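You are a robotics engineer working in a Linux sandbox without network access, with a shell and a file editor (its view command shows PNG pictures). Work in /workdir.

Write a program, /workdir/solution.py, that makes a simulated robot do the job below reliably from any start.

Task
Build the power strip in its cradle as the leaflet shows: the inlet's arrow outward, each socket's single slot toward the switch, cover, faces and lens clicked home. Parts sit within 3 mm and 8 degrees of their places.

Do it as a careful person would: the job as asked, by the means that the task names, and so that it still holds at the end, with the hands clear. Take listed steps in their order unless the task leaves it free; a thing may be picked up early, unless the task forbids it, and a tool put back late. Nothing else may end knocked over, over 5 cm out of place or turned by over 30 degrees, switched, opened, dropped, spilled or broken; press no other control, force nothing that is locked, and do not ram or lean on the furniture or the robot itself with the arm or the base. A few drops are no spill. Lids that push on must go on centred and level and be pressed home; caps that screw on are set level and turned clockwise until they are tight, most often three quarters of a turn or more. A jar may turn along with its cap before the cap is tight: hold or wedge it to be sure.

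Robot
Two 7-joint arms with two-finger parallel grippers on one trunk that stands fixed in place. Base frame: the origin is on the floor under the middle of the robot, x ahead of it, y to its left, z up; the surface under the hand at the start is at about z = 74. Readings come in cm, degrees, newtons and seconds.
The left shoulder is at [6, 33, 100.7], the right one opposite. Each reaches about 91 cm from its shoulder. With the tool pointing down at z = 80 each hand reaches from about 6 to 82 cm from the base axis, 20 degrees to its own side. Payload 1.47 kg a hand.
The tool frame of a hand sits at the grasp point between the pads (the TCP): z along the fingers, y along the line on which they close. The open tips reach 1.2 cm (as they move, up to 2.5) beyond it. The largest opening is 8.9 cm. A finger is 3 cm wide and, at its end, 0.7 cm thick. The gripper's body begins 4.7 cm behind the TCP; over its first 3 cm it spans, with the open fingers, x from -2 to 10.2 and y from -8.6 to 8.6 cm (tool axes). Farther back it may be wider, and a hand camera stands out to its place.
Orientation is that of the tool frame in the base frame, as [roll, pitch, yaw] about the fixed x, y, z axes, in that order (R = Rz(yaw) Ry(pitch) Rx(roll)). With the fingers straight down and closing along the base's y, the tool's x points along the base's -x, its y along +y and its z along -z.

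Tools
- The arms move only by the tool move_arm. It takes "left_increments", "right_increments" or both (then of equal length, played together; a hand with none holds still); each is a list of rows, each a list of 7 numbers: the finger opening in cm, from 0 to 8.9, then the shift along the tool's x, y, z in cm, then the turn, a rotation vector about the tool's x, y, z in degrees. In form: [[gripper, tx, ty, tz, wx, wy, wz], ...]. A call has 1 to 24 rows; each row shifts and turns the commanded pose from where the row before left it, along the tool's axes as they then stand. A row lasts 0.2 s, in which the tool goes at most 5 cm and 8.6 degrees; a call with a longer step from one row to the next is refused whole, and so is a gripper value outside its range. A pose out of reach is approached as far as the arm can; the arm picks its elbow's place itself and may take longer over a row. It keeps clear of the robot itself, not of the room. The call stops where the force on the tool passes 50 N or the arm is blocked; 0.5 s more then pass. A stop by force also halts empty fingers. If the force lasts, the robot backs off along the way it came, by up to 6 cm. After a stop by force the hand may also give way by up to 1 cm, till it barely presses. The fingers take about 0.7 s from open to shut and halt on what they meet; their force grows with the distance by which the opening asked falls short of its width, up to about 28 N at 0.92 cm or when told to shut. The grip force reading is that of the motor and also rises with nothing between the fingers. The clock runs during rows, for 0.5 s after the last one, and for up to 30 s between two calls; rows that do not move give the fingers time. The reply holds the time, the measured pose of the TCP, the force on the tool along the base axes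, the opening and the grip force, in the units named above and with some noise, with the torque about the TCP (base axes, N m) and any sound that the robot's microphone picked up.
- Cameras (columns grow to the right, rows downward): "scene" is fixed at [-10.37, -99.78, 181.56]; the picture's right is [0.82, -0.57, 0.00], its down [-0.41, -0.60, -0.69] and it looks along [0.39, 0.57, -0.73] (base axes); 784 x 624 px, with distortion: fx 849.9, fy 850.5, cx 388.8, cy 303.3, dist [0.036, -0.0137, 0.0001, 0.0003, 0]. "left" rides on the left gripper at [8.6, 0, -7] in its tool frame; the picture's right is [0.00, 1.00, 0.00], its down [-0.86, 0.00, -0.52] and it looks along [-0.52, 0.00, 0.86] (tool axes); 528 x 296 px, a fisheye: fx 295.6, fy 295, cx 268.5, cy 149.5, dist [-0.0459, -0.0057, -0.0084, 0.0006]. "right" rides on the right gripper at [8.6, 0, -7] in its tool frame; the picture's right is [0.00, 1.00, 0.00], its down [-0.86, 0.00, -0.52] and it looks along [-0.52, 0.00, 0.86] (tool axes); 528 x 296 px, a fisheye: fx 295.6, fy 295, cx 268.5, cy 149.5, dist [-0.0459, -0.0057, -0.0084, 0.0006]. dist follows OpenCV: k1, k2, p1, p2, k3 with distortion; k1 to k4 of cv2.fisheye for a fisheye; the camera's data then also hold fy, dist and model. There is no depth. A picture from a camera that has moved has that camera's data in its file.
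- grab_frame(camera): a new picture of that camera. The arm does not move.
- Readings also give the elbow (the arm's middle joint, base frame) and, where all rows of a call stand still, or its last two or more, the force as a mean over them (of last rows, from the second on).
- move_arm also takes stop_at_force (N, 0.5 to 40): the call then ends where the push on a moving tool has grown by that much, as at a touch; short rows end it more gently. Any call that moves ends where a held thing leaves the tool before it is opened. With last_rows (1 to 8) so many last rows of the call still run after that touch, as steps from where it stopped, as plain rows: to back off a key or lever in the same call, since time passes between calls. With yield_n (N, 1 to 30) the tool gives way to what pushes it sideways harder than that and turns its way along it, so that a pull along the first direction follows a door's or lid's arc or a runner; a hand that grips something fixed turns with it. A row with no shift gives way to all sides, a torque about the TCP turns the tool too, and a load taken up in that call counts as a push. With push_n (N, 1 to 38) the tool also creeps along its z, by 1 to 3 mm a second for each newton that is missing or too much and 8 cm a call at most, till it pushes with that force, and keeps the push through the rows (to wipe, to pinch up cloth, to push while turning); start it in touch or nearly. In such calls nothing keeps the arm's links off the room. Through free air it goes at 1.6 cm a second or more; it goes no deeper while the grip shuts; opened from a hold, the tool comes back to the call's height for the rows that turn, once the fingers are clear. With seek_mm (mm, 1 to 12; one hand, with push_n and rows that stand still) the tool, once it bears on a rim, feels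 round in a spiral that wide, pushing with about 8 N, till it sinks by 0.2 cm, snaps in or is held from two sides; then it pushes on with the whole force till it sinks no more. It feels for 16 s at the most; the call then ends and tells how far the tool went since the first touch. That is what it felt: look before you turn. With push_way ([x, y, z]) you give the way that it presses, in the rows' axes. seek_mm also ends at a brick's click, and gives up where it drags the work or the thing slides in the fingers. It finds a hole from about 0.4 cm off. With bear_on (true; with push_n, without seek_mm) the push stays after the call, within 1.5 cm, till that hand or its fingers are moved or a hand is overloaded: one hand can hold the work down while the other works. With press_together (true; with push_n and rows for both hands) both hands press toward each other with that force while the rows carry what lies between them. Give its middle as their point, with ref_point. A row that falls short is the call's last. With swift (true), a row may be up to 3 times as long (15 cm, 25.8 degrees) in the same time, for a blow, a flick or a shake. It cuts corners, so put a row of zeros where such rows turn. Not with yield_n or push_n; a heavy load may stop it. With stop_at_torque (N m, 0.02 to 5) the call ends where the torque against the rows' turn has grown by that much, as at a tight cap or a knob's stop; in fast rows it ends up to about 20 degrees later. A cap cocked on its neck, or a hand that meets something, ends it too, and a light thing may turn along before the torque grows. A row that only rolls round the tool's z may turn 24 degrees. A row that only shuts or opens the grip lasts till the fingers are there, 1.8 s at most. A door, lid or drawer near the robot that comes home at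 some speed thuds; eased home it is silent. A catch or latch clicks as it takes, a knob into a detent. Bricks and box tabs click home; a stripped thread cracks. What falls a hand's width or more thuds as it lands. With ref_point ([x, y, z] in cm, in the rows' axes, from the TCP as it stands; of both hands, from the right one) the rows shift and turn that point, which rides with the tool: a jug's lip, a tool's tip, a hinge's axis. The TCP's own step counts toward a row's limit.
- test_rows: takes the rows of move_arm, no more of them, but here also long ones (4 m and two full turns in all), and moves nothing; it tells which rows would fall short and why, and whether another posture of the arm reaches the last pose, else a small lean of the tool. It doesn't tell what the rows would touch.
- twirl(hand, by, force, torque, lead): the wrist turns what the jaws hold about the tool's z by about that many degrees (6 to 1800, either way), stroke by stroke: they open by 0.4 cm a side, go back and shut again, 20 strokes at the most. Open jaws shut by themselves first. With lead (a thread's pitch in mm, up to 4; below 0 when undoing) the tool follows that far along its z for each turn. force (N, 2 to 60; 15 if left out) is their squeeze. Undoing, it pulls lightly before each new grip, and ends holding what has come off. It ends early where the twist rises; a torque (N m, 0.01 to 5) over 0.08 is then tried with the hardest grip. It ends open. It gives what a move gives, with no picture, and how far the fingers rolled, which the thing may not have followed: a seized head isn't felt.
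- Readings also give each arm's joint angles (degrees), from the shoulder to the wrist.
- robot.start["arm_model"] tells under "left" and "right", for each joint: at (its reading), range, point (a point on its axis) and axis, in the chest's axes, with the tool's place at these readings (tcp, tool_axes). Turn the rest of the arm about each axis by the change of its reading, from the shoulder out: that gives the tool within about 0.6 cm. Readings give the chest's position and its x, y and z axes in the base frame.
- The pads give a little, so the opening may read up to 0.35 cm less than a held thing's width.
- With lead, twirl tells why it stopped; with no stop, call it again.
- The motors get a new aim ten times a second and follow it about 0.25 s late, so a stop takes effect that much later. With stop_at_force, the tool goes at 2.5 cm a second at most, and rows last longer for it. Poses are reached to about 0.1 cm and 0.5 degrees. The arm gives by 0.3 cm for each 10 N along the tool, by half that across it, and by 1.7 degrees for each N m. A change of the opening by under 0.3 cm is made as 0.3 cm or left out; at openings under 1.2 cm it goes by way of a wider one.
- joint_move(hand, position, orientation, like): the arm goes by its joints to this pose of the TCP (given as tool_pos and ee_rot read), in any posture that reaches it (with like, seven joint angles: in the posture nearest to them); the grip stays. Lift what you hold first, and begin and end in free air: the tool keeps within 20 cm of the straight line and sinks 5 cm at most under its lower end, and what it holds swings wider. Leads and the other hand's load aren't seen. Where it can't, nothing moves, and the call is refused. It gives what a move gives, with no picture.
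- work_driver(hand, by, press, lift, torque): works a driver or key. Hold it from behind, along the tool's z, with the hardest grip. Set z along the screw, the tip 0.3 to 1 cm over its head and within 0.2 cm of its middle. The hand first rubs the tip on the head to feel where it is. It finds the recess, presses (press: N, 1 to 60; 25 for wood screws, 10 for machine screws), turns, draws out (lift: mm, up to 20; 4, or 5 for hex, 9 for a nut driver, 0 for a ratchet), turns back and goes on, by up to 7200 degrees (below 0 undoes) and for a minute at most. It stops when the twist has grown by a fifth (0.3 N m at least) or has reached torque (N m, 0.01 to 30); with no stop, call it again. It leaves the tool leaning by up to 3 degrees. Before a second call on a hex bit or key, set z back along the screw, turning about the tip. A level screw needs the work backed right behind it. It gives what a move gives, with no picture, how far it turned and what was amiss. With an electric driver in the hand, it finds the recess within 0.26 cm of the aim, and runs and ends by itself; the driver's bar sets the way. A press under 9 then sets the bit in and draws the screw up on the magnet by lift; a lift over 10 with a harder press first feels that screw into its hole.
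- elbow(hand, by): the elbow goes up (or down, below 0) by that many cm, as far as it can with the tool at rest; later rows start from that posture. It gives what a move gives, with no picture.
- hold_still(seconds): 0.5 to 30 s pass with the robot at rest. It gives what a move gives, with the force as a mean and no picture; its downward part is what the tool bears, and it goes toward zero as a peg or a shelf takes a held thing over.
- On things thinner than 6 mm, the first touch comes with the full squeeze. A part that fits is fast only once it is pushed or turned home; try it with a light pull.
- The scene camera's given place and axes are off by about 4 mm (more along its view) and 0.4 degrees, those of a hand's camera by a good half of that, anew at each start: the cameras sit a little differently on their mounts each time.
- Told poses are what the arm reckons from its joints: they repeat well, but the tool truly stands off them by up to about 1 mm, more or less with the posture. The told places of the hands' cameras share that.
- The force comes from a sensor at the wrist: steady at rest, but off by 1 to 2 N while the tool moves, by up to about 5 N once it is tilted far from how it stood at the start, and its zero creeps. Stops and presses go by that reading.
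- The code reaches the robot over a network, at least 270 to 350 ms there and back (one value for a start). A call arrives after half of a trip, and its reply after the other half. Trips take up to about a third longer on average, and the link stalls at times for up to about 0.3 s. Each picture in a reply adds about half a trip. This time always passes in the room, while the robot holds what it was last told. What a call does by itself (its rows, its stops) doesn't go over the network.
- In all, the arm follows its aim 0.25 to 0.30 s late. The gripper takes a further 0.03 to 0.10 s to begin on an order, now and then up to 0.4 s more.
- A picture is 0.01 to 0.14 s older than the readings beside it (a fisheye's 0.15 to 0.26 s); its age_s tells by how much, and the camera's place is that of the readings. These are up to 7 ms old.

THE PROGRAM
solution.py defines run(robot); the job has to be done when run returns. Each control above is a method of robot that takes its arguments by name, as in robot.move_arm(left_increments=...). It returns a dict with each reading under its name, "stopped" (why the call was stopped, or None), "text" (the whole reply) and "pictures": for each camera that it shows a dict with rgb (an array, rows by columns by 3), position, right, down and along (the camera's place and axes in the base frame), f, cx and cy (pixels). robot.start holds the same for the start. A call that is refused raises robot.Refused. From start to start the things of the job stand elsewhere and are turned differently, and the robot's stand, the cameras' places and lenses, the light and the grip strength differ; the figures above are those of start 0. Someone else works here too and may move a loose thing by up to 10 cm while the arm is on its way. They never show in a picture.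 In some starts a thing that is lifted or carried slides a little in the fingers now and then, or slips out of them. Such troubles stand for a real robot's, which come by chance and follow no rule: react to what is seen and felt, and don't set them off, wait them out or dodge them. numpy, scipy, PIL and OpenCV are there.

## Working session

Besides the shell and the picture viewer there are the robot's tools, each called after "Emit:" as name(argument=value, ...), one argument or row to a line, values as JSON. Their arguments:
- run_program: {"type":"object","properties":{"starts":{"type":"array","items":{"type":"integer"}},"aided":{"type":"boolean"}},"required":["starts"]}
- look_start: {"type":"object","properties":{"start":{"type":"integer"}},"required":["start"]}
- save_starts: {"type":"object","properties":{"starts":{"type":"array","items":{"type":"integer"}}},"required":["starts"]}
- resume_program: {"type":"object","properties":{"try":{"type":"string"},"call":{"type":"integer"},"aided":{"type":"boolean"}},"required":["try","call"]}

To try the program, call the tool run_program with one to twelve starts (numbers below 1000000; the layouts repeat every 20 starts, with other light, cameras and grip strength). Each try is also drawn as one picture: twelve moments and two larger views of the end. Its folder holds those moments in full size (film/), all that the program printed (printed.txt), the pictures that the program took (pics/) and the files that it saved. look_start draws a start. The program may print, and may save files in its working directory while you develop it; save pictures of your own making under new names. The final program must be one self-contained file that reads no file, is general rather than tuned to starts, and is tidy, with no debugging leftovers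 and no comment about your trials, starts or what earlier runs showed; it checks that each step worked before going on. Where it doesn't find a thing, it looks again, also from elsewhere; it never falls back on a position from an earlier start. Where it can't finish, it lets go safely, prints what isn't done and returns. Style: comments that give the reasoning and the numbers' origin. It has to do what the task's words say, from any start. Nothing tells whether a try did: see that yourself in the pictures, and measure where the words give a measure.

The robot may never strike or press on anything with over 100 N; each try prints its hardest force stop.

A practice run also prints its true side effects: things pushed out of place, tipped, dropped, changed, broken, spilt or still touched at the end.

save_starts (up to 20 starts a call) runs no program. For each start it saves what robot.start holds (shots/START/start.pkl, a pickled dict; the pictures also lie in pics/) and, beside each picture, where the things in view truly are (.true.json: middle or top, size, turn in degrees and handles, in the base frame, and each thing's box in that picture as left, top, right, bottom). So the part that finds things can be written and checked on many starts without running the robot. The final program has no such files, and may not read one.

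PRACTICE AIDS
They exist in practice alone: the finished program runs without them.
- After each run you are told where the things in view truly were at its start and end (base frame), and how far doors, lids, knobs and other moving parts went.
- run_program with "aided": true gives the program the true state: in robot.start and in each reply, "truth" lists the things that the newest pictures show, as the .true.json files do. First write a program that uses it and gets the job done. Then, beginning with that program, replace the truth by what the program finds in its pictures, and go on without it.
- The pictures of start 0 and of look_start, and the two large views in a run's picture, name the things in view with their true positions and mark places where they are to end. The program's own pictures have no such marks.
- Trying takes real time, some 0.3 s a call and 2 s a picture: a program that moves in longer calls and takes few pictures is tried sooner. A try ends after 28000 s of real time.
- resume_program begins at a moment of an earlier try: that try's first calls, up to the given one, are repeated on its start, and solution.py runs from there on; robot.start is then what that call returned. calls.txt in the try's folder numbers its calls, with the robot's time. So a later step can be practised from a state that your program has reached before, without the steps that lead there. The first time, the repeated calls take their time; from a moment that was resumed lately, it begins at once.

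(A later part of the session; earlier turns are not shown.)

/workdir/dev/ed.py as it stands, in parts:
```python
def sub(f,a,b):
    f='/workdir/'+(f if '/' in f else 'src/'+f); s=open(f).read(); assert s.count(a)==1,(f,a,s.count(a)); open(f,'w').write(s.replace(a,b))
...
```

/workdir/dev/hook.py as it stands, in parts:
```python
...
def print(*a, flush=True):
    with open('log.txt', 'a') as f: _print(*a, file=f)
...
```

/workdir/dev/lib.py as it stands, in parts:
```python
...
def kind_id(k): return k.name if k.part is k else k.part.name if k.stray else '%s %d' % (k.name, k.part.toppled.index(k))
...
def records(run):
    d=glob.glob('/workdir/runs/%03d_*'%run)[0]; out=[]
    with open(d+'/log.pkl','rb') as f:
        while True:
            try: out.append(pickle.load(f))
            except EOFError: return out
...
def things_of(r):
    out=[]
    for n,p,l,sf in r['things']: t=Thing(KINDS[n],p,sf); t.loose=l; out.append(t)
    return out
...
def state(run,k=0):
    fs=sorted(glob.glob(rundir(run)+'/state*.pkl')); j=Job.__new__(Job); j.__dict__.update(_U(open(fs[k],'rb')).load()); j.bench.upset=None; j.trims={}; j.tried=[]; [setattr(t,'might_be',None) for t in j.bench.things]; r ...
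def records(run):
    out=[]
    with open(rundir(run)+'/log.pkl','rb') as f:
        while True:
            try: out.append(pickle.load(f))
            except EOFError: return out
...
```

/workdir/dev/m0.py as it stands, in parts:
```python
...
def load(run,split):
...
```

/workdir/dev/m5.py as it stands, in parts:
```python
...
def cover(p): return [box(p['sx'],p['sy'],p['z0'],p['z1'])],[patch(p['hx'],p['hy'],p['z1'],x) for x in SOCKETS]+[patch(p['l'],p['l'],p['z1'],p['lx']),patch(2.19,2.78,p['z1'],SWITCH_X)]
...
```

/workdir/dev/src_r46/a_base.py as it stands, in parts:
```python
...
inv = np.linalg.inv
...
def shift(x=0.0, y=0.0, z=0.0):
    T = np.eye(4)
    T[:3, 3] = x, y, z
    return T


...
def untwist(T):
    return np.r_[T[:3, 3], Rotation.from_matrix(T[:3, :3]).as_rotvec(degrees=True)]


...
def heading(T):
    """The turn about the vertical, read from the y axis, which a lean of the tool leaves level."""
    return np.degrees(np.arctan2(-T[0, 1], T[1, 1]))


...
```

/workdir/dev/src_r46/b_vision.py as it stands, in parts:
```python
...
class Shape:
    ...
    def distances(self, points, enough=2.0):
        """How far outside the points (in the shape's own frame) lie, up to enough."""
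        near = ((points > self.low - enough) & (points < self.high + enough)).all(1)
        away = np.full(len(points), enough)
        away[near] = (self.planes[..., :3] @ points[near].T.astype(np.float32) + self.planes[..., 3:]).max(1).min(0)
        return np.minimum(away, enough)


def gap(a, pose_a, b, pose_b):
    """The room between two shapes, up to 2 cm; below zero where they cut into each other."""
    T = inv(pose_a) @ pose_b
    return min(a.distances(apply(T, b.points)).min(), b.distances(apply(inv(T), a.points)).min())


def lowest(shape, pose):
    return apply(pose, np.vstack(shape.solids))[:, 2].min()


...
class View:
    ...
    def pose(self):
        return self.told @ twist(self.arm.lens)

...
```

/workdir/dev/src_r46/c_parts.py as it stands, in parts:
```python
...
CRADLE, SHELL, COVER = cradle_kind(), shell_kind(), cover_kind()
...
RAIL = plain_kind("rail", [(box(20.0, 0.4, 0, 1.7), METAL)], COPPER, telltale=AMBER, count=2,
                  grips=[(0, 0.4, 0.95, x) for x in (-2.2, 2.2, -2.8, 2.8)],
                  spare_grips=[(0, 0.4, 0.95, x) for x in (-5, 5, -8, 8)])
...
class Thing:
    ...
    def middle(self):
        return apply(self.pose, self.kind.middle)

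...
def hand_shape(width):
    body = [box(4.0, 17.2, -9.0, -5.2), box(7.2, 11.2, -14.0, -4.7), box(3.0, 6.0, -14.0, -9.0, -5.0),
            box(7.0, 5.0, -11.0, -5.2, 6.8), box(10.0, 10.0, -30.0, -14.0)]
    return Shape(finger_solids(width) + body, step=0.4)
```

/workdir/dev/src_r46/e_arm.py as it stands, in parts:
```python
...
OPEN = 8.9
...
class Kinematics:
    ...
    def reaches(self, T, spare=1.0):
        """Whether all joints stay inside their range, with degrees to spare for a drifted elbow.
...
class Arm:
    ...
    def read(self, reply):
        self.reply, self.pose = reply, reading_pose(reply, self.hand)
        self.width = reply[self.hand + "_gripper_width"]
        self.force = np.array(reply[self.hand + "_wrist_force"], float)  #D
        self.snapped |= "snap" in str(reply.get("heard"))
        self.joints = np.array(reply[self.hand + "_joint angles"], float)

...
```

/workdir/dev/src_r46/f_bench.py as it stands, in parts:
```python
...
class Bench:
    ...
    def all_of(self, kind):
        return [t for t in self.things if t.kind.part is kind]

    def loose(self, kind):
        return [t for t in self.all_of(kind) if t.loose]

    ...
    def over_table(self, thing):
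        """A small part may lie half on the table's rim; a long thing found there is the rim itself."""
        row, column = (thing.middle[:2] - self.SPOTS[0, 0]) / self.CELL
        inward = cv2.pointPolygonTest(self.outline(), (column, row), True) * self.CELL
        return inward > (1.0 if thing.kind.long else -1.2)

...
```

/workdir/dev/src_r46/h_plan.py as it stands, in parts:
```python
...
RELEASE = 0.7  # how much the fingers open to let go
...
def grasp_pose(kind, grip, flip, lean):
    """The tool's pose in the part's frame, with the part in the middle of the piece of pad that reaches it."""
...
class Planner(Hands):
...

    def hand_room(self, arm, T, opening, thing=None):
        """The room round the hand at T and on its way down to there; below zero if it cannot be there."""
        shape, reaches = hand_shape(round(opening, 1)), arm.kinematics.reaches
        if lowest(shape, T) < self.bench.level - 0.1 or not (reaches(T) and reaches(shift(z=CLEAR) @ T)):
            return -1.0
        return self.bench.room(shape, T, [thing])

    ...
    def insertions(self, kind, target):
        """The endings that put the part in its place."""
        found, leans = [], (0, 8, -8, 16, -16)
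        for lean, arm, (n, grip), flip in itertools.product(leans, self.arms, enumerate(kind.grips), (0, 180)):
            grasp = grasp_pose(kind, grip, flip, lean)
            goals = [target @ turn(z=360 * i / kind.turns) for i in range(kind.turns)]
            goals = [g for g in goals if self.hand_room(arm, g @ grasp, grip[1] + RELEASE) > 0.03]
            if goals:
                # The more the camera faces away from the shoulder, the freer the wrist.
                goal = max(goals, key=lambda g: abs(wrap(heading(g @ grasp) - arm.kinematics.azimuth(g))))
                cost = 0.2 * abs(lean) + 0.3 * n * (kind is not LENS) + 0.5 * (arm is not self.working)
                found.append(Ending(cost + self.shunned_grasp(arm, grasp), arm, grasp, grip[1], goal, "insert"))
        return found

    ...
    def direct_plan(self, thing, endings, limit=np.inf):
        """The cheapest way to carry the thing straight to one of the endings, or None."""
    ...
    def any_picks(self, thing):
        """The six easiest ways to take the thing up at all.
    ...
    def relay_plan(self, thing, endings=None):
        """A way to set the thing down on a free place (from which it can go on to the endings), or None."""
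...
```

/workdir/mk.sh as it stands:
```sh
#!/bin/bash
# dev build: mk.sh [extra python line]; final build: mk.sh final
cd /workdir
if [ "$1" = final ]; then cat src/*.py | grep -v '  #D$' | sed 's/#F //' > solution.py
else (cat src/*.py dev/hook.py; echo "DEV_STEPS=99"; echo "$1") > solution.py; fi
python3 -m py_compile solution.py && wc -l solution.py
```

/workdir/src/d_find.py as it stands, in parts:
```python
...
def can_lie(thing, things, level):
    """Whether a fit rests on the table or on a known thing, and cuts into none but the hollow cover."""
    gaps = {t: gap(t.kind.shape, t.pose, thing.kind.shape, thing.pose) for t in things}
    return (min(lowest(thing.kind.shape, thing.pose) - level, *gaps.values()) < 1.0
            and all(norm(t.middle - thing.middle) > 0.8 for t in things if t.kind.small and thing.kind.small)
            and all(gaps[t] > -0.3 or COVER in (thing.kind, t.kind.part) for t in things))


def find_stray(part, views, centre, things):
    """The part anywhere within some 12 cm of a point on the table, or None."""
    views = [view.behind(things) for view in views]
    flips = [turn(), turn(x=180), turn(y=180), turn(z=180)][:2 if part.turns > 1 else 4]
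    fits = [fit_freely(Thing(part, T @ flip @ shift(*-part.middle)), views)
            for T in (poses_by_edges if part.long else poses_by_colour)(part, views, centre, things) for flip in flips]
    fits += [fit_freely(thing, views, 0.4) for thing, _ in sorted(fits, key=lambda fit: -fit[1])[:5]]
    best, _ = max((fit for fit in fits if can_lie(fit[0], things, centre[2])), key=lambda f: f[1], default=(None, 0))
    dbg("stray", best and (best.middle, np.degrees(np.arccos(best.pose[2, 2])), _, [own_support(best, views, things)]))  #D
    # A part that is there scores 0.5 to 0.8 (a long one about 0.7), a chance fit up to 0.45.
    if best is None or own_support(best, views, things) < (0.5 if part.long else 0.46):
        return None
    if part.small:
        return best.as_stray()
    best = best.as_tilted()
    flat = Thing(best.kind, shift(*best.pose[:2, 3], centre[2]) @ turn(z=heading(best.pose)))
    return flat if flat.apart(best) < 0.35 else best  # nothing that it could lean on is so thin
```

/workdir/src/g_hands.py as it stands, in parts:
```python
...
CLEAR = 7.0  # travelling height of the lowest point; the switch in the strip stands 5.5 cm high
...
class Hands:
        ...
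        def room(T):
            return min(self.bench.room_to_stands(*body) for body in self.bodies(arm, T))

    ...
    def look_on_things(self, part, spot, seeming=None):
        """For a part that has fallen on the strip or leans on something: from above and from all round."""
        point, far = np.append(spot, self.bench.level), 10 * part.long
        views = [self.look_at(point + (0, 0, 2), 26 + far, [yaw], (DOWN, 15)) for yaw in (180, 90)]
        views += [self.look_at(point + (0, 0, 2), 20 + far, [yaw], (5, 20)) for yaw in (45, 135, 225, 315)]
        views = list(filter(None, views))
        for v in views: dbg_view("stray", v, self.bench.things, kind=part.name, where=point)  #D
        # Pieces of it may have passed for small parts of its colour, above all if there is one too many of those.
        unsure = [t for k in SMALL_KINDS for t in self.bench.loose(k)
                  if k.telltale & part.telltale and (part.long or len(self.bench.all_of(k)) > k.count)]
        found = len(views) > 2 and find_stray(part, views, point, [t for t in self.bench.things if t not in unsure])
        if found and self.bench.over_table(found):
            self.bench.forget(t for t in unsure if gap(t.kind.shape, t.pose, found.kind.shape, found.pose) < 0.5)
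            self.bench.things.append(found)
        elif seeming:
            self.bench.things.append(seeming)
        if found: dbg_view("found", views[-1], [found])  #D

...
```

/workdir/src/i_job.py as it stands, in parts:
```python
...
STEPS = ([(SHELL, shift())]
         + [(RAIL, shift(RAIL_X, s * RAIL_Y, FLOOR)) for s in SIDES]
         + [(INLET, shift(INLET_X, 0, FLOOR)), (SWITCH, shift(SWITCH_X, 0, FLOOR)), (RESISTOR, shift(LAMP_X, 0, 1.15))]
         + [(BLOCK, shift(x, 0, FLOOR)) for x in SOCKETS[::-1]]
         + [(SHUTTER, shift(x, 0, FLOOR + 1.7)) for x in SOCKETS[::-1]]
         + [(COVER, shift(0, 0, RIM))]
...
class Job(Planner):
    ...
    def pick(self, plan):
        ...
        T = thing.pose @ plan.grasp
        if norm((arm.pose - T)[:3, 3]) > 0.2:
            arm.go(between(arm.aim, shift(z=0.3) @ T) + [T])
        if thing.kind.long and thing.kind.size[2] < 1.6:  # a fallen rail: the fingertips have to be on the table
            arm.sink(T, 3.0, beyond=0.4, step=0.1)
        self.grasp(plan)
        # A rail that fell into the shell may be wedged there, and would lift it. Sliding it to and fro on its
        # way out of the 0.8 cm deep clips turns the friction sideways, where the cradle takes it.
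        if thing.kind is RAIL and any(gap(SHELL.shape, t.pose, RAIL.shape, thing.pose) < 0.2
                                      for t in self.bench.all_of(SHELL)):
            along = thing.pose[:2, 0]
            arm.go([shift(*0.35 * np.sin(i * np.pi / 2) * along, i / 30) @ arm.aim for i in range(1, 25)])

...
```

```bash
cd /workdir; cat src/e_arm.py | sed -n 1,110p; cat dev/w1.py dev/w3.py
```

```text
# --------------------------------------------------------------------------------------------------
# The arms
# --------------------------------------------------------------------------------------------------

OPEN = 8.9


class Trouble(Exception):
    """A step did not work out; the text says how."""


class NoWay(Trouble):
    """A hand cannot get to where it was sent."""


class Slip(Trouble):
    def __init__(self, kind, where):
        super().__init__(f"the {kind.name} slipped out of the fingers")
        self.part, self.where = kind.part, where


class Kinematics:
    """One arm, from robot.start["arm_model"], used with its elbow straight up (third joint at 0)."""

    def __init__(self, start, hand):
        model = start["arm_model"][hand]
        chest = np.eye(4)
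        chest[:3, :3] = np.array(start["chest axes"], float).T
        chest[:3, 3] = start["chest position"]
        self.at = np.array(model["at"], float)
        self.limits = np.array(model["range"], float)
        self.points = apply(chest, model["point"])
        self.axes = np.array(model["axis"], float) @ chest[:3, :3].T
        self.axes /= norm(self.axes, axis=1, keepdims=True)
        self.tool = shift(*model["tcp"])
        self.tool[:3, :3] = Rotation.from_matrix(np.array(model["tool_axes"], float).T).as_matrix()
        self.tool = chest @ self.tool
        self.shoulder = self.points[0]

    def forward(self, q):
        """The tool's pose, and a point and the axis of each joint."""
        steps = Rotation.from_rotvec(self.axes * np.radians(q - self.at)[:, None]).as_matrix()
        T, points, axes = np.eye(4), np.zeros((7, 3)), np.zeros((7, 3))
        for i, step in enumerate(steps):
            points[i], axes[i] = apply(T, self.points[i]), T[:3, :3] @ self.axes[i]
            T[:3, 3] = points[i] - T[:3, :3] @ step @ self.points[i]
            T[:3, :3] = T[:3, :3] @ step
        return T @ self.tool, points, axes

    def azimuth(self, T):
        d = T[:3, 3] - self.shoulder
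        return np.degrees(np.arctan2(d[1], d[0]))

    def solve(self, T):
        """Joint angles for the pose, or None (damped least squares from a half-bent arm)."""
        q = np.array([self.azimuth(T) * self.axes[0, 2], 0, 0, 100, 0, 80, 0.0])
        now, _, axes = self.forward(q)
        q[6] = wrap((heading(T) - heading(now)) * np.sign(axes[6, 2]))
        for _ in range(20):
            now, points, axes = self.forward(q)
            error = np.r_[T[:3, 3] - now[:3, 3], 30 * cv2.Rodrigues(T[:3, :3] @ now[:3, :3].T)[0][:, 0]]
            if norm(error) < 0.05:
                return wrap(q)
            J = np.vstack([np.cross(axes, now[:3, 3] - points).T, 30 * axes.T])
            J[:, 2] = 0
            step = np.degrees(J.T @ np.linalg.solve(J @ J.T + 0.5 * np.eye(6), error))
            q += step * min(1.0, 25 / np.abs(step).max())
        return None

    def reaches(self, T, spare=1.0):
        """Whether all joints stay inside their range, with degrees to spare for a drifted elbow.

        The elbow is straight at 23 degrees, and the wrist would flip round where its bend passes 0. The
        robot halts a wrist that comes within some 9 cm of the line through its shoulders.
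        """
        if abs(wrap(heading(T) - self.azimuth(T))) < 14 * spare:
            return False
        q, margins = self.solve(T), spare * np.array([10, 5, 0, 4, 10, 5, 17])
        if q is None or (q < self.limits[:, 0] + margins).any() or (q > self.limits[:, 1] - margins).any():
            return False
        ahead, aside, above = self.forward(q)[1][5] - self.shoulder * (1, 0, 1)
        clear = ahead + np.clip(above - 12, 0, 5) > 11 + 3 * spare or abs(aside) > 52
        return clear and q[3] > 28 + 12 * spare and q[5] > 4 + 6 * spare


def reading_pose(reply, hand):
    T = shift(*reply[hand + "_tool_pos"])
    T[:3, :3] = Rotation.from_euler("xyz", reply[hand + "_ee_rot"], degrees=True).as_matrix()
    return T


def between(a, b, step=4.8):
    """Poses from a to b on a straight line, in steps that one row can take."""
    move, rotation = b[:3, 3] - a[:3, 3], untwist(inv(a) @ b)[3:]
    n = int(max(norm(move) / step, norm(rotation) / 8.2)) + 1
    return [shift(*(move * i / n)) @ a @ turn(*(rotation * i / n)) for i in range(1, n + 1)]


class Arm:
    def __init__(self, robot, hand):
        self.robot, self.hand = robot, hand
        self.side = 1 if hand == "left" else -1
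        self.kinematics = Kinematics(robot.start, hand)
        self.lens = np.zeros(6)
        self.load = None  # (thing, its pose in the tool's frame) while the fingers hold it
        self.held_width = 0.0
        self.snapped = False  # whether a snap has been heard since the last grasp
        self.read(robot.start)
# gather the stray cases: one file each
exec(open('/workdir/dev/lib.py').read())
import os
os.makedirs('/workdir/dev/cases',exist_ok=True)
TRUE={v.name:k for k,v in NAMES.items()}
for run in map(int,sys.argv[1:]):
  for d in sorted(glob.glob('/workdir/runs/%03d_start*/log.pkl'%run)):
    s=int(d.split('start')[1].split('/')[0]); R=records((run,s)); last=[]
    for call,g in itertools.groupby([r for r in R if r['tag']=='stray'],lambda r:r['call']):
        V=list(g); part=V[0]['kind']; things=V[0]['things']
        tr=[(np.array(u['centre']),u['yaw'],u['tilt']) for r in R if call-14<r['call']<=call for u in r['truth'] or [] if u['name']==TRUE.get(part) or part=='lens' and 'lens' in u['name']][::-1]
        known=[apply(p,KINDS[n].middle) for n,p,_,_ in things if KINDS[n].part.name==part]
        tr=[t for t in tr if all(norm(t[0]-k)>.6 for k in known)]
        if tr and norm((tr[0][0]-V[0]['where'])[:2])>22: tr=[]
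        key=(part,tr and tuple(tr[0][0].round()))
        if last.count(key)>=2: continue
        last.append(key)
        c=dict(id='%d:%d:%d'%(run,s,call),part=part,views=V,things=things,truth=tr and tr[0],centre=V[0]['where'])
        pickle.dump([c],open('/workdir/dev/cases/%s_%s.pkl'%(c['id'].replace(':','_'),part.split()[-1]),'wb'))
exec(open('/workdir/dev/lib.py').read())
import re, os, multiprocessing as mp, warnings
warnings.simplefilter('ignore'); exec(os.environ.get('X',''))
MSG=[]
def dbg(*a): MSG.append(a)
CASES=[c for f in sorted(glob.glob('/workdir/dev/cases/*.pkl')) if re.search(sys.argv[1],f) for c in pickle.load(open(f,'rb'))]
_ff=fit_freely; ALL=[]
def fit_freely(*a): r=_ff(*a); ALL.append(r); return r
def desc(t,c): T=t.pose@t.kind.lie; return 'err %s yaw %.0f tilt %.0f'%((t.middle-c['truth'][0]).round(1) if c['truth'] else t.middle,np.degrees(np.arctan2(T[1,0],T[0,0])),np.degrees(np.arccos(T[2,2])))
def one(i):
    c=CASES[i]; t0=time.process_time(); part=KINDS[c['part']]; things=things_of(c); ALL.clear(); things=[t for t in things if not (t.loose and t.kind.small and t.kind.part.telltale&part.telltale and (part.long or sum(u.kind.part is t.kind.part for u in things)>t.kind.part.count))]
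    V=[view_of(r) for r in c['views']]; t=find_stray(part,V,c['centre'],things); m=MSG[-1][1]
    A=sorted(ALL,key=lambda f:-f[1]); o=[f for f in A if norm(f[0].middle-A[0][0].middle)>.7 or abs(f[0].pose[:3,2]@A[0][0].pose[:3,2]-1)>.2 or part.turns==1 and f[0].pose[:3,0]@A[0][0].pose[:3,0]<0]
    if os.environ.get('DRAW'): sheet([draw(v,[t or A[0][0]],1.5) for v in V],2)
    return '%s %s %s | %s %s sc %.0f own %.2f | next %s %.0fs'%(c['id'],c['part'],c['truth'] and c['truth'][1:],t and kind_id(t.kind)[-7:],desc(t or A[0][0],c),A[0][1],m[3][0] if m else -1,o and '%.0f %s'%(o[0][1],desc(o[0][0],c)),time.process_time()-t0)
if __name__=='__main__':
    cv2.setNumThreads(1)
    with mp.Pool(2) as p:
        for m in p.imap(one,range(len(CASES))): print(m,flush=True)
```

```bash
cd /workdir; cat > /tmp/c1.py <<'E'
exec(open('/workdir/dev/lib.py').read())
for s in (24,25,27,35):
    R=records((47,s)); F=[r for r in R if r['tag']=='found' and 'cover' in r['things'][0][0]]
    S=[r for r in R if r['tag']=='stray' and r['call']==F[-1]['call']]
    j=state((47,s),-1); j.bench.things=things_of(S[0]); t=things_of(F[-1])[0]; j.bench.things.append(t)
    pickle.dump((S[0]['things'],F[-1]['things'],[f['things'] for f in F]),open('/tmp/cov%d.pkl'%s,'wb'))
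    rel=inv(j.strip)@t.pose
    print(s,[f['call'] for f in F],kind_id(t.kind),t.middle,'head %.0f'%heading(t.pose),'rel',untwist(rel),'zaxis',t.pose[:3,2])
    for arm in j.arms:
      for flip in (0,180):
        out=[]
        for lean in (0,20,-20):
          for g in t.kind.grips[::2]:
            T=t.pose@grasp_pose(t.kind,g,flip,lean); op=min(g[1]+.9+3*abs(T[2,1]),OPEN)
            out.append('%d%d/%.1f/%.1f'%(arm.kinematics.reaches(T),arm.kinematics.reaches(shift(z=CLEAR)@T),j.bench.room(hand_shape(round(op,1)),T,[t]),j.bench.room(hand_shape(round(g[1],1)),T,[t])))
        print('  ',arm.hand[0],flip,' '.join(out))
E
python3 /tmp/c1.py; python3 dev/w1.py 47; ls dev/cases | grep ^47 | wc -l
```

```text
24 [476, 501, 526, 551, 568, 583, 598] toppled cover 1 [ 69.9  -22.16  77.81] head 98 rel [   8.73   23.8     0.33    0.15   22.2  -171.07] zaxis [-0.25 -0.01  0.97]
   r 0 11/-3.1/-3.1 11/-3.4/-3.4 11/-3.3/-3.3
   r 180 11/-3.1/-3.1 11/-3.3/-3.3 11/-3.4/-3.4
   l 0 00/-3.1/-3.1 00/-3.4/-3.4 00/-3.3/-3.3
   l 180 00/-3.1/-3.1 00/-3.3/-3.3 00/-3.4/-3.4
25 [492, 520, 545, 570, 596, 623, 647] cover [44.08 -4.24 78.87] head -116 rel [  0.73   1.63   2.74 -26.18  -3.4  -23.12] zaxis [ 0.44 -0.03  0.9 ]
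   r 0 11/1.8/1.2 11/1.9/1.2 11/1.5/0.9 11/2.0/1.3 11/1.6/1.2 11/1.5/0.9 11/1.6/1.3 11/2.0/1.5 11/1.7/1.1
   r 180 11/1.8/1.2 11/1.9/1.2 11/1.5/0.9 11/1.6/1.3 11/2.0/1.5 11/1.7/1.1 11/2.0/1.3 11/1.6/1.2 11/1.5/0.9
   l 0 11/1.8/1.2 11/1.9/1.2 11/1.5/0.9 11/2.0/1.3 11/1.6/1.2 11/1.5/0.9 11/1.6/1.3 11/2.0/1.5 11/1.7/1.1
   l 180 11/1.8/1.2 11/1.9/1.2 11/1.5/0.9 11/1.6/1.3 11/2.0/1.5 11/1.7/1.1 11/2.0/1.3 11/1.6/1.2 11/1.5/0.9
27 [576, 601, 625, 650, 676, 701, 725] cover [44.46 -5.09 79.02] head -115 rel [  1.76   2.02   2.76 -25.85  -4.29 -22.08] zaxis [ 0.44 -0.01  0.9 ]
   r 0 11/1.9/1.5 11/2.0/1.4 11/1.9/1.3 11/2.0/1.5 11/1.8/1.4 11/1.8/1.3 11/2.0/1.9 11/2.0/1.5 11/2.0/1.4
   r 180 11/1.9/1.5 11/2.0/1.4 11/1.9/1.3 11/2.0/1.9 11/2.0/1.5 11/2.0/1.4 11/2.0/1.5 11/1.8/1.4 11/1.8/1.3
   l 0 11/1.9/1.5 11/2.0/1.4 11/1.9/1.3 11/2.0/1.5 11/1.8/1.4 11/1.8/1.3 11/2.0/1.9 11/2.0/1.5 11/2.0/1.4
   l 180 11/1.9/1.5 11/2.0/1.4 11/1.9/1.3 11/2.0/1.9 11/2.0/1.5 11/2.0/1.4 11/2.0/1.5 11/1.8/1.4 11/1.8/1.3
35 [623, 643, 667, 688, 716, 738, 760] cover [36.37 -4.75 76.62] head -93 rel [ 1.28 -4.86  0.39 22.04 -0.24 -2.91] zaxis [-0.38  0.01  0.93]
   r 0 11/0.6/0.6 11/0.6/0.6 11/0.7/0.6 00/0.5/0.6 00/1.0/0.6 00/0.6/0.7 11/1.0/0.6 11/0.5/0.6 11/1.0/0.6
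   r 180 00/0.6/0.6 00/0.6/0.6 00/0.7/0.6 00/1.0/0.6 00/0.5/0.6 00/1.0/0.6 00/0.5/0.6 00/1.0/0.6 00/0.6/0.7
   l 0 00/0.6/0.6 00/0.6/0.6 00/0.7/0.6 00/0.5/0.6 00/1.0/0.6 00/0.6/0.7 00/1.0/0.6 00/0.5/0.6 00/1.0/0.6
   l 180 11/0.6/0.6 11/0.6/0.6 11/0.7/0.6 00/1.0/0.6 00/0.5/0.6 00/1.0/0.6 11/0.5/0.6 11/1.0/0.6 11/0.6/0.7
54
```

```bash
cd /workdir; for s in 24 25 27 35; do echo == $s; grep -v '^    \.' runs/047_start$s/log.txt | awk '/STATE step 14/{f=1} f' | grep -v "after\|strip" | head -24 | cut -c1-190; done
```

```text
== 24
[383] STATE step 14 time 983.9
[392] PLAN cover insert right [ 60.31 -15.24  75.57] yaw 85.69 lean -0.0 5.6 7.4 [ 46.82 -13.38  75.87]
[394] close cover [ 60.28 -15.23  75.57] 85.8 0.94
[396] bottom [0. 0. 0.] -0.04 0.85
[397] held 5.59 [-0.03  0.02 -0.04 -0.1  -0.5  -0.07]
[400] DROPPED cover 3 [ 46.89 -13.33  81.04]
Looking in its seat: the cover slipped out of the fingers
[400] TROUBLE the cover slipped out of the fingers over its seat
[403] TROUBLE the cover is not home 
Trying again: the cover is not home
[414] elbow [-128.3  -14.4  168.6   92.5  -20.5   94.1  132.5] [-0.03 -0.07  0.04] None
[417] elbow [-172.3   37.3  151.3  129.8  -17.2   84.1  138.2] [ 0.03  0.02 -0.02] None
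[418] swing right [-31.9 -31.3  -0.3 130.5   0.   80.8   0. ] None
[423] elbow [ 57.2  38.  -13.4  67.7   8.4  70.   -0.8] [-0.02  0.   -0.01] None
[428] elbow [-10.1 -33.1 -16.6 130.5  -9.   81.3   9.2] [ 0.05 -0.02 -0.04] None
[431] stray (array([ 49.11, -11.5 ,  78.71]), np.float64(160.53010304095406), np.float64(496.0477294948413), [np.float64(0.4288086245080912)])
[433] elbow [ -1.  -23.4  33.8 138.9  -6.4  34.8  38.1] [-0.04 -0.01 -0.02] None
[436] elbow [ 50.2 -28.8  14.4 139.6 -25.3  71.8 101.6] [0.04 0.06 0.04] None
[439] elbow [ 15.3 -35.7 -10.  152.2 -15.9  33.2  16.6] [-0.04  0.03 -0.04] None
[450] elbow [ 22.   -8.8  49.9 121.2 -27.2  57.7  85.8] [ 0.04 -0.05 -0.01] None
[451] gone socket face [ 39.44 -30.78  74.76] (np.float64(-13.213953499225656), np.float64(-0.5492196878751501), np.float64(0.706081081081081), np.float64(1.0), np.float64(0.8266666666666667
[473] elbow [ -6.5 -33.9 -19.  130.7 -10.5  81.5  11.2] [ 0.01 -0.06 -0.03] None
[476] stray (array([ 48.02, -13.61,  79.16]), np.float64(20.719960799464918), np.float64(1192.6126459254738), [np.float64(0.7384938787410407)])
[476] TROUBLE no hand can get at the cover 
== 25
[449] STATE step 14 time 1109.7
[457] PLAN cover insert right [56.14 -4.23 75.54] yaw 102.68 lean -0.0 5.6 7.4 [41.77 -3.45 75.84]
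[459] close cover [56.1  -4.35 75.54] 102.7 0.95
[461] bottom [ 0.01 -0.03  0.  ] 0.03 0.84
[462] held 5.6 [-0.04 -0.06  0.01  0.1  -0.1  -0.13]
[464] DROPPED cover 2 [41.88 -3.49 81.07]
Looking in its seat: the cover slipped out of the fingers
[464] TROUBLE the cover slipped out of the fingers over its seat
[467] TROUBLE the cover is not home 
Trying again: the cover is not home
[470] elbow [ 54.3 -21.7  -1.8 138.5 -34.3  48.2  72.2] [0.05 0.05 0.04] None
[481] elbow [ -5.1 -33.5 -20.2 130.1 -11.   82.1  11.3] [ 0.05  0.06 -0.03] None
[492] stray (array([44.07, -4.22, 78.84]), np.float64(26.016725830540285), np.float64(1465.7034666951488), [np.float64(0.7599277235255969)])
[492] TROUBLE no hand can get at the cover 
Trying again: no hand can get at the cover
[503] elbow [ 34.3  25.9  22.1  76.8 -26.9 104.6 145.4] [-0.02 -0.01  0.01] None
[506] elbow [ -8.6 -33.1 -17.7 130.6  -9.5  81.3  10. ] [0.02 0.04 0.04] None
[511] elbow [ 70.2  21.  -30.3  96.3  12.3  60.8  -8.5] [-0.01  0.02  0.01] None
[514] elbow [ 66.1  14.2 -28.  103.7   1.8  63.   83.2] [ 0.04 -0.05  0.02] None
[517] elbow [-19.2 -32.1  -9.8 130.7  -5.   80.9   5.5] [ 0.11 -0.05 -0.06] None
[520] stray (array([44.06, -4.22, 78.84]), np.float64(25.444061878664385), np.float64(1502.8043973196275), [np.float64(0.7745549041854807)])
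[520] TROUBLE no hand can get at the cover 
Trying again: no hand can get at the cover
[531] elbow [ 28.1  27.1  30.8  76.7 -29.9 105.9 147.7] [ 0.01 -0.04 -0.02] None
== 27
[531] STATE step 14 time 1321.5
[539] PLAN cover insert right [ 50.84 -10.89  75.67] yaw 93.74 lean -0.0 5.6 7.4 [41.76 -3.3  75.97]
[541] close cover [ 50.84 -11.02  75.67] 93.71 0.92
[543] bottom [-0.07  0.   -0.  ] -0.11 0.72
[544] held 5.61 [-0.08  0.08 -0.08  0.    0.1   0.3 ]
[547] DROPPED cover 3 [41.79 -3.29 81.07]
Looking in its seat: the cover slipped out of the fingers
[547] TROUBLE the cover slipped out of the fingers over its seat
[550] TROUBLE the cover is not home 
Trying again: the cover is not home
[553] elbow [ 17.8 -25.6  30.8 139.3 -14.6  42.7  57.3] [0.02 0.04 0.02] None
[562] elbow [ 27.4  26.6  34.6  78.1 -29.6 107.2 150.5] [-0.02  0.01 -0.01] None
[573] elbow [ -5.9 -34.3 -19.1 130.4 -11.   82.   11.5] [-0.06 -0.01 -0.03] None
[576] stray (array([44.47, -5.09, 79.02]), np.float64(25.18131043593421), np.float64(1295.0855185800654), [np.float64(0.7000375144087916)])
[576] TROUBLE no hand can get at the cover 
Trying again: no hand can get at the cover
[589] elbow [ -4.4 -33.7 -20.7 129.8 -11.3  82.5  11.9] [0.04 0.11 0.02] None
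[598] elbow [ -5.1 -34.  -19.9 129.9 -11.2  82.4  11.8] [ 0.07 -0.07  0.03] None
[601] stray (array([44.48, -5.09, 79.02]), np.float64(25.989854062207453), np.float64(1237.0024572727789), [np.float64(0.6894595544343642)])
[601] TROUBLE no hand can get at the cover 
Trying again: no hand can get at the cover
[622] elbow [ -1.4 -34.9 -22.5 130.  -12.8  82.6  13.4] [ 0.03 -0.01 -0.01] None
[625] stray (array([44.45, -5.1 , 79.08]), np.float64(24.188066969165593), np.float64(987.1112833873485), [np.float64(0.6126437533950683)])
[625] TROUBLE no hand can get at the cover 
== 35
[579] STATE step 14 time 1431.2
[588] PLAN cover insert right [28.   -8.   75.59] yaw -105.11 lean -0.0 5.6 7.4 [41.81 -3.5  75.89]
[590] close cover [27.99 -8.13 75.59] -105.31 0.93
[592] bottom [-0.01  0.05 -0.  ] 0.1 0.83
[593] held 5.6 [-0.04 -0.06 -0.04  0.    0.2   0.21]
[595] DROPPED cover 1 [41.86 -3.4  80.92]
Looking in its seat: the cover slipped out of the fingers
[595] TROUBLE the cover slipped out of the fingers over its seat
[598] TROUBLE the cover is not home 
Trying again: the cover is not home
[601] elbow [ 21.4 -25.5  27.5 140.  -16.8  42.8  59.4] [0.   0.02 0.  ] None
[608] elbow [ 24.1  16.2  38.2  92.2 -23.9 102.9 154.1] [0.01 0.   0.  ] None
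[619] elbow [-30.2 -31.8  -1.6 130.8  -0.8  80.9   0.7] [ 0.04 -0.08  0.  ] None
[622] elbow [ 90.4 -13.2 -39.7 130.3  -4.2  58.9 -81.8] [-0.02 -0.04  0.  ] None
[623] stray (array([36.38, -4.73, 76.66]), np.float64(22.183882072536424), np.float64(1472.770969804448), [np.float64(0.7703643967492189)])
[623] TROUBLE no hand can get at the cover 
Trying again: no hand can get at the cover
[632] elbow [ -5.  -34.  -20.4 130.4 -11.   82.1  11.7] [0.01 0.05 0.  ] None
[643] stray (array([36.36, -4.74, 76.57]), np.float64(21.937300160507878), np.float64(1599.8490285772793), [np.float64(0.807043819781048)])
[643] TROUBLE no hand can get at the cover 
Trying again: no hand can get at the cover
[646] elbow [ 35.8 -33.1  19.9 146.1 -19.2  47.8  65.2] [ 0.05 -0.01 -0.03] None
[651] elbow [ 22.4  15.9  40.3  92.9 -24.2 102.8 154.4] [-0.05 -0.04  0.08] None
[660] elbow [ 83.2   2.8 -35.9 116.8  -4.1  60.8  94.2] [0.   0.01 0.  ] None
```

```bash
cd /workdir; cat > /tmp/c2.py <<'E'
exec(open('/workdir/dev/lib.py').read())
for s in (24,25,27,35):
    R=records((47,s)); F=[r for r in R if r['tag']=='found' and 'cover' in r['things'][0][0]]
    S=[r for r in R if r['tag']=='stray' and r['call']==F[0]['call']]
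    pickle.dump(({'things':S[0]['things']},{'things':F[0]['things']}),open('/tmp/cov%d.pkl'%s,'wb'))
E
python3 /tmp/c2.py
cat > /tmp/c3.py <<'E'
exec(open('/workdir/dev/lib.py').read())
for s in (24,25,27,35):
    S,F=pickle.load(open('/tmp/cov%d.pkl'%s,'rb'))
    j=state((47,s),-1); j.bench.things=things_of(S); t=things_of(F)[0]; j.bench.things.append(t)
    t0=time.time()
    ins=j.insertions(COVER,j.strip@STEPS[14][1]); print(s,'insertions with it there',len(ins)); j.bench.things.remove(t)
    ins=j.insertions(COVER,j.strip@STEPS[14][1]); j.bench.things.append(t)
    print(s,len(ins),'direct',bool(j.direct_plan(t,ins)),'picks',len(j.any_picks(t)),'relay',bool(j.relay_plan(t,ins)),bool(j.relay_plan(t)),time.time()-t0)
    e=min(ins,key=lambda e:e.cost); T=t.pose@e.grasp; print('  low',lowest(hand_shape(7.8),T)-j.bench.level, j.hand_room(e.arm,T,7.8,t))
E
python3 /tmp/c3.py
```

```text
24 insertions with it there 0
24 98 direct True picks 6 relay True True 1.9782779216766357
  low 3.657096787277027 1.6954615116119385
25 insertions with it there 0
25 100 direct True picks 6 relay True True 1.8467614650726318
  low 2.9079734362789225 1.753530502319336
27 insertions with it there 0
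27 100 direct True picks 6 relay True True 1.330568790435791
  low 3.0182654539873823 1.8786611557006836
35 insertions with it there 0
35 100 direct True picks 6 relay True True 2.1061511039733887
  low 1.05955560844653 -1.0
```

```bash
cd /workdir; cp -r src dev/src_r47; grep -n "def distances" -A14 src/b_vision.py; grep -n "def gap" -A10 src/b_vision.py; grep -h "stray (" runs/047_start{48,24,39,22,30,31,32,37,51}/log.txt | sed 's/np.float64//g; s/array//' | python3 -c "
import sys,re
for l in sys.stdin:
    v=[float(x) for x in re.findall(r'-?\d+\.\d*',l)]
    if v[-1]>.46: print(l.split()[0],[round(x,1) for x in v[:3]],round(v[3]),round(v[4]),round(v[5],2),end=' | ')
"
```

```text
85:    def distances(self, points, enough=2.0):
86-        """How far outside the points (in the shape's own frame) lie, up to enough."""
87-        near = ((points > self.low - enough) & (points < self.high + enough)).all(1)
88-        away = np.full(len(points), enough)
89-        away[near] = (self.planes[..., :3] @ points[near].T.astype(np.float32) + self.planes[..., 3:]).max(1).min(0)
90-        return np.minimum(away, enough)
91-
92-
93-def gap(a, pose_a, b, pose_b):
94-    """The room between two shapes, up to 2 cm; below zero where they cut into each other."""
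95-    T = inv(pose_a) @ pose_b
96-    return min(a.distances(apply(T, b.points)).min(), b.distances(apply(inv(T), a.points)).min())
97-
98-
99-def lowest(shape, pose):
93:def gap(a, pose_a, b, pose_b):
94-    """The room between two shapes, up to 2 cm; below zero where they cut into each other."""
95-    T = inv(pose_a) @ pose_b
96-    return min(a.distances(apply(T, b.points)).min(), b.distances(apply(inv(T), a.points)).min())
97-
98-
99-def lowest(shape, pose):
100-    return apply(pose, np.vstack(shape.solids))[:, 2].min()
101-
102-
103-def sample(image, uv):
[112] [53.9, -11.8, 76.3] 180 566 0.77 | [212] [64.1, -19.6, 78.3] 81 165 0.51 | [286] [60.4, -20.5, 79.9] 63 268 0.54 | [375] [28.4, 23.9, 76.6] 170 702 0.74 | [405] [28.4, 23.9, 76.1] 11 1599 0.76 | [101] [38.1, -12.5, 74.9] 0 3053 0.71 | [144] [43.8, -22.2, 76.0] 100 838 0.81 | [476] [48.0, -13.6, 79.2] 21 1193 0.74 | [501] [48.0, -13.6, 79.1] 20 1357 0.71 | [526] [48.0, -13.6, 79.1] 20 1381 0.72 | [551] [69.9, -20.6, 77.9] 62 448 0.55 | [568] [69.8, -21.4, 77.9] 76 514 0.61 | [583] [69.9, -22.1, 78.0] 75 550 0.63 | [598] [69.9, -22.2, 77.8] 75 551 0.63 | [94] [47.3, -14.9, 76.1] 9 3556 0.77 | [161] [52.9, -19.6, 76.1] 90 813 0.79 | [97] [50.6, -12.9, 76.5] 0 3168 0.72 | [155] [58.1, -22.4, 74.2] 88 763 0.76 | [424] [58.9, -12.3, 76.0] 9 1668 0.77 | [109] [40.1, -2.9, 75.0] 0 2693 0.66 | [153] [49.8, -14.4, 76.1] 88 704 0.73 | [452] [51.9, 11.2, 76.6] 66 209 0.54 | [570] [62.4, 1.7, 75.5] 1 1317 0.69 | [108] [48.6, -3.1, 75.8] 5 2886 0.7 | [176] [52.5, -12.9, 75.9] 94 614 0.66 | [457] [63.7, -4.1, 75.5] 180 1069 0.64 | [498] [63.7, -4.1, 75.3] 178 1172 0.65 | [549] [40.2, -0.1, 76.8] 90 1063 0.68 | [589] [36.0, -4.0, 75.5] 0 1603 0.78 | [106] [38.1, -1.9, 74.9] 1 2466 0.67 | [171] [58.6, -13.0, 74.7] 1 946 0.8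 | [308] [57.7, 12.7, 75.8] 109 302 0.55 | [597] [62.5, -3.0, 75.4] 180 1170 0.65 | [644] [40.0, 0.0, 76.8] 90 1200 0.73 | [683] [36.0, 24.0, 75.5] 0 1885 0.84 | [96] [44.1, -13.4, 75.9] 6 2905 0.7 | [168] [53.2, -28.1, 74.7] 2 723 0.69 | [437] [55.8, -13.3, 75.5] 0 1682 0.8 | [99] [37.0, -0.2, 74.9] 0 3216 0.73 | [128] [40.8, -1.9, 75.5] 3 3445 0.78 | [191] [51.6, -11.0, 76.2] 102 814 0.78 | [631] [63.4, -4.5, 75.5] 1 1687 0.81 | 
```

```bash
cd /workdir; cat > /tmp/c4.py <<'E'
exec(open('/workdir/dev/lib.py').read())
for s,P in {48:[[64.1,-19.6,78.3],[60.4,-20.5,79.9]],24:[[69.9,-20.6,77.9],[69.9,-22.2,77.8]],30:[[51.9,11.2,76.6],[62.4,1.7,75.5]],32:[[57.7,12.7,75.8],[62.5,-3,75.4],[58.6,-13,74.7]],22:[[58.1,-22.4,74.2],[58.9,-12.3,76]],31:[[63.7,-4.1,75.5]],51:[[63.4,-4.5,75.5]]}.items():
    j=state((47,s),0); print(s,[st.distances(np.array(P),9.).round(1) for st in j.bench.stands])
E
python3 /tmp/c4.py; grep -v '^    \.' runs/047_start30/log.txt | grep -v elbow | awk '/^\[452\]/{f=1} f' | head -8 | cut -c1-160;  grep -v '^    \.' runs/047_start32/log.txt | grep -v elbow | awk '/^\[308\]/{f=1} f' | head -3 | cut -c1-160
```

```text
48 [array([0.4, 4.3])]
24 [array([0.2, 0.4])]
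30 [array([9., 9.])]
32 [array([9., 9., 9.])]
22 [array([9., 9.])]
31 [array([9.])]
51 [array([9.])]
[452] stray (array([51.92, 11.19, 76.58]), np.float64(66.19198904607289), np.float64(208.75559434795736), [np.float64(0.5355452059857616)])
[452] PLAN toppled inlet set down right [51.92 11.19 76.58] yaw -89.69 lean -0.0 3.05 4.85 [40.    0.   74.08]
[454] close toppled inlet [51.85 11.19 76.58] -89.96 0.68
[456] bottom [-0. -0.  0.] 0.57 0.49
[457] held 3.0 [ 0.03 -0.    0.01 -0.1  -0.2  -0.31]
[461] set down toppled inlet -0.27 [-1.   0.   0.8]
[486] IDENTIFY 4 ['toppled inlet 0 -89: 167', 'toppled inlet 0 -89: 166', 'toppled inlet 0 -179: 114']
[486] PLAN toppled inlet tip right [40.03  0.5  75.18] yaw -89.24 lean -25.0 3.0 4.8 [40.85  7.3  75.58]
[308] stray (array([57.73, 12.71, 75.75]), np.float64(108.62578905066314), np.float64(302.3159097192528), [np.float64(0.5497637082811857)])
[308] PLAN toppled inlet set down right [57.73 12.71 75.75] yaw 179.77 lean -0.0 2.2 4.0 [40.    0.   73.99]
[310] close toppled inlet [57.81 12.73 75.75] 179.5 0.7
```

```bash
cd /workdir; cat > /tmp/e.py <<'E'
exec(open('/workdir/dev/ed.py').read())
sub('d_find.py','''    """Whether a fit rests on the table or on a known thing, and cuts into none but the hollow cover."""
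''','''    """Whether a fit rests on the table or on a known thing, and cuts into none but the hollow cover.

    A shell in the cover's place is the cover itself, though.
    """
''')
sub('d_find.py','''            and all(gaps[t] > -0.3 or COVER in (thing.kind, t.kind.part) for t in things))''',
'''            and all(gaps[t] > -0.3 or COVER in (thing.kind, t.kind.part) and thing.kind is not SHELL for t in things))''')
sub('d_find.py','''    best, _ = max((fit for fit in fits if can_lie(fit[0], things, centre[2])), key=lambda f: f[1], default=(None, 0))
''','''    if part.long:  # its edges speak for it with 100 or more in each picture
        fits = [fit for fit in fits if fit[1] > 60 * len(views)]
    best, _ = max((fit for fit in fits if can_lie(fit[0], things, centre[2])), key=lambda f: f[1], default=(None, 0))
''')
sub('g_hands.py','''        if found and self.bench.over_table(found):
''','''        printed = found and any(s.distances(found.middle[None]) < 1 for s in self.bench.stands)  # on the leaflet
        if found and not printed and self.bench.over_table(found):
''')
sub('h_plan.py','''    def hand_room(self, arm, T, opening, thing=None):''','''    def hand_room(self, arm, T, opening, *skip):''')
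sub('h_plan.py','''        return self.bench.room(shape, T, [thing])''','''        return self.bench.room(shape, T, skip)''')
sub('h_plan.py','''        """The endings that put the part in its place."""
        found, leans = [], (0, 8, -8, 16, -16)
''','''        """The endings that put the part in its place. If it has fallen there, it will be out of the way by then."""
        found, leans, fallen = [], (0, 8, -8, 16, -16), list(filter(self.perched, self.bench.loose(kind)))
''')
sub('h_plan.py','''grip[1] + RELEASE) > 0.03]''','''grip[1] + RELEASE, *fallen) > 0.03]''')
sub('i_job.py','''        if thing.kind is RAIL and any(gap(SHELL.shape, t.pose, RAIL.shape, thing.pose) < 0.2
                                      for t in self.bench.all_of(SHELL)):''','''        if thing.kind.part is RAIL and any(gap(SHELL.shape, t.pose, thing.kind.shape, thing.pose) < 0.2
                                           for t in self.bench.all_of(SHELL)):''')
E
python3 /tmp/e.py; ./mk.sh final; python3 dev/tidy.py; grep -n "hand_room(" src/*.py | cut -c1-150; python3 /tmp/c3.py | grep "with it"; grep -v '^    \.' runs/047_start39/log.txt | grep -v elbow | awk '/STATE step 1 /{f=1} f' | grep "DROP\|PLAN\|TROUBLE\|held\|stray\|STATE" | head -16 | cut -c1-160
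```

```text
2335 solution.py
long [] dbg []
unused defs ['run']
unused attrs set()
unused globals set()
src/h_plan.py:44:    def hand_room(self, arm, T, opening, *skip):
src/h_plan.py:62:            goals = [g for g in goals if self.hand_room(arm, g @ grasp, grip[1] + RELEASE, *fallen) > 0.03]
src/h_plan.py:86:                if self.hand_room(arm, goal @ grasp, width + RELEASE) > 1.0 and self.bench.clear_for(kind, goal):
src/h_plan.py:104:            if (self.hand_room(arm, T, opening) > 1.0
src/h_plan.py:122:                if (all(self.hand_room(arm, T, OPEN) > 1.5 for T in rolled[:-1])
src/h_plan.py:133:            room = self.hand_room(ending.arm, T, opening, thing)
src/h_plan.py:135:                room = min(room, self.hand_room(ending.arm, T, ending.width, thing))
src/h_plan.py:183:                        and self.hand_room(pick.arm, goal @ pick.grasp, pick.width + RELEASE, thing) > 0.8):
src/h_plan.py:198:            if aside > 0.8 and all(self.hand_room(arm, T @ grasp, 0.0, thing) > 0.1 for T in (thing.pose, goal)):
src/i_job.py:300:                    and self.hand_room(arm, goal @ inv(held), arm.width + RELEASE) > 1.0):
24 insertions with it there 98
25 insertions with it there 100
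27 insertions with it there 100
35 insertions with it there 100
[108] STATE step 1 time 308.2
[108] PLAN rail insert right [ 55.64 -53.35  75.32] yaw 173.81 lean -0.0 0.4 2.2 [ 49.93 -18.48  75.12]
[114] held 0.4 [ 0.01  0.03  0.02 -0.1  -0.1   0.21]
[124] STATE step 2 time 348.1
[124] PLAN rail insert right [ 55.35 -57.17  75.32] yaw 173.8 lean -0.0 0.4 2.2 [ 53.73 -18.48  75.12]
[130] held 0.4 [-0.04  0.05 -0.02 -0.    0.1  -0.02]
[132] DROPPED rail 0 [ 53.62 -18.5   81.17]
[132] TROUBLE the rail slipped out of the fingers over its seat
[139] TROUBLE the rail is not home 
[161] stray (array([ 52.88, -19.55,  76.06]), np.float64(89.75696391659807), np.float64(813.0020527140382), [np.float64(0.7879814181823435)])
[161] PLAN toppled rail set down right [ 52.88 -19.55  76.06] yaw 78.48 lean -0.0 1.7 3.5 [36.    4.   74.07]
[168] held 1.73 [-0.04 -0.02 -0.46  0.2  -0.36  0.59]
[174] PLAN toppled rail hand over right [36.    4.   74.27] yaw 78.48 lean -0.0 1.7 3.5 [40.   -5.36 90.07]
[178] TROUBLE the fingers met something beside the toppled rail 
[179] PLAN toppled rail hand over right [35.96  4.1  74.27] yaw 78.05 lean -0.0 1.7 3.5 [40.   -5.36 90.07]
[183] TROUBLE the fingers met something beside the toppled rail 
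```

```bash
cd /workdir; cp solution.py final_v4.py; tail -1 runs/047_start24/solution.py; ./mk.sh 'DEV_CALLS=900; DEV_STEPS=15; DEV_DROP=lambda rng,step,seed: int(rng.integers(0,5)) if step in (0,1+seed%2,14) else None'
```

```text
DEV_CALLS=1200; DEV_STEPS=15; DEV_DROP=lambda rng,step,seed: int(rng.integers(0,5)) if step in (0,1+seed%2,14) else None
2602 solution.py
```

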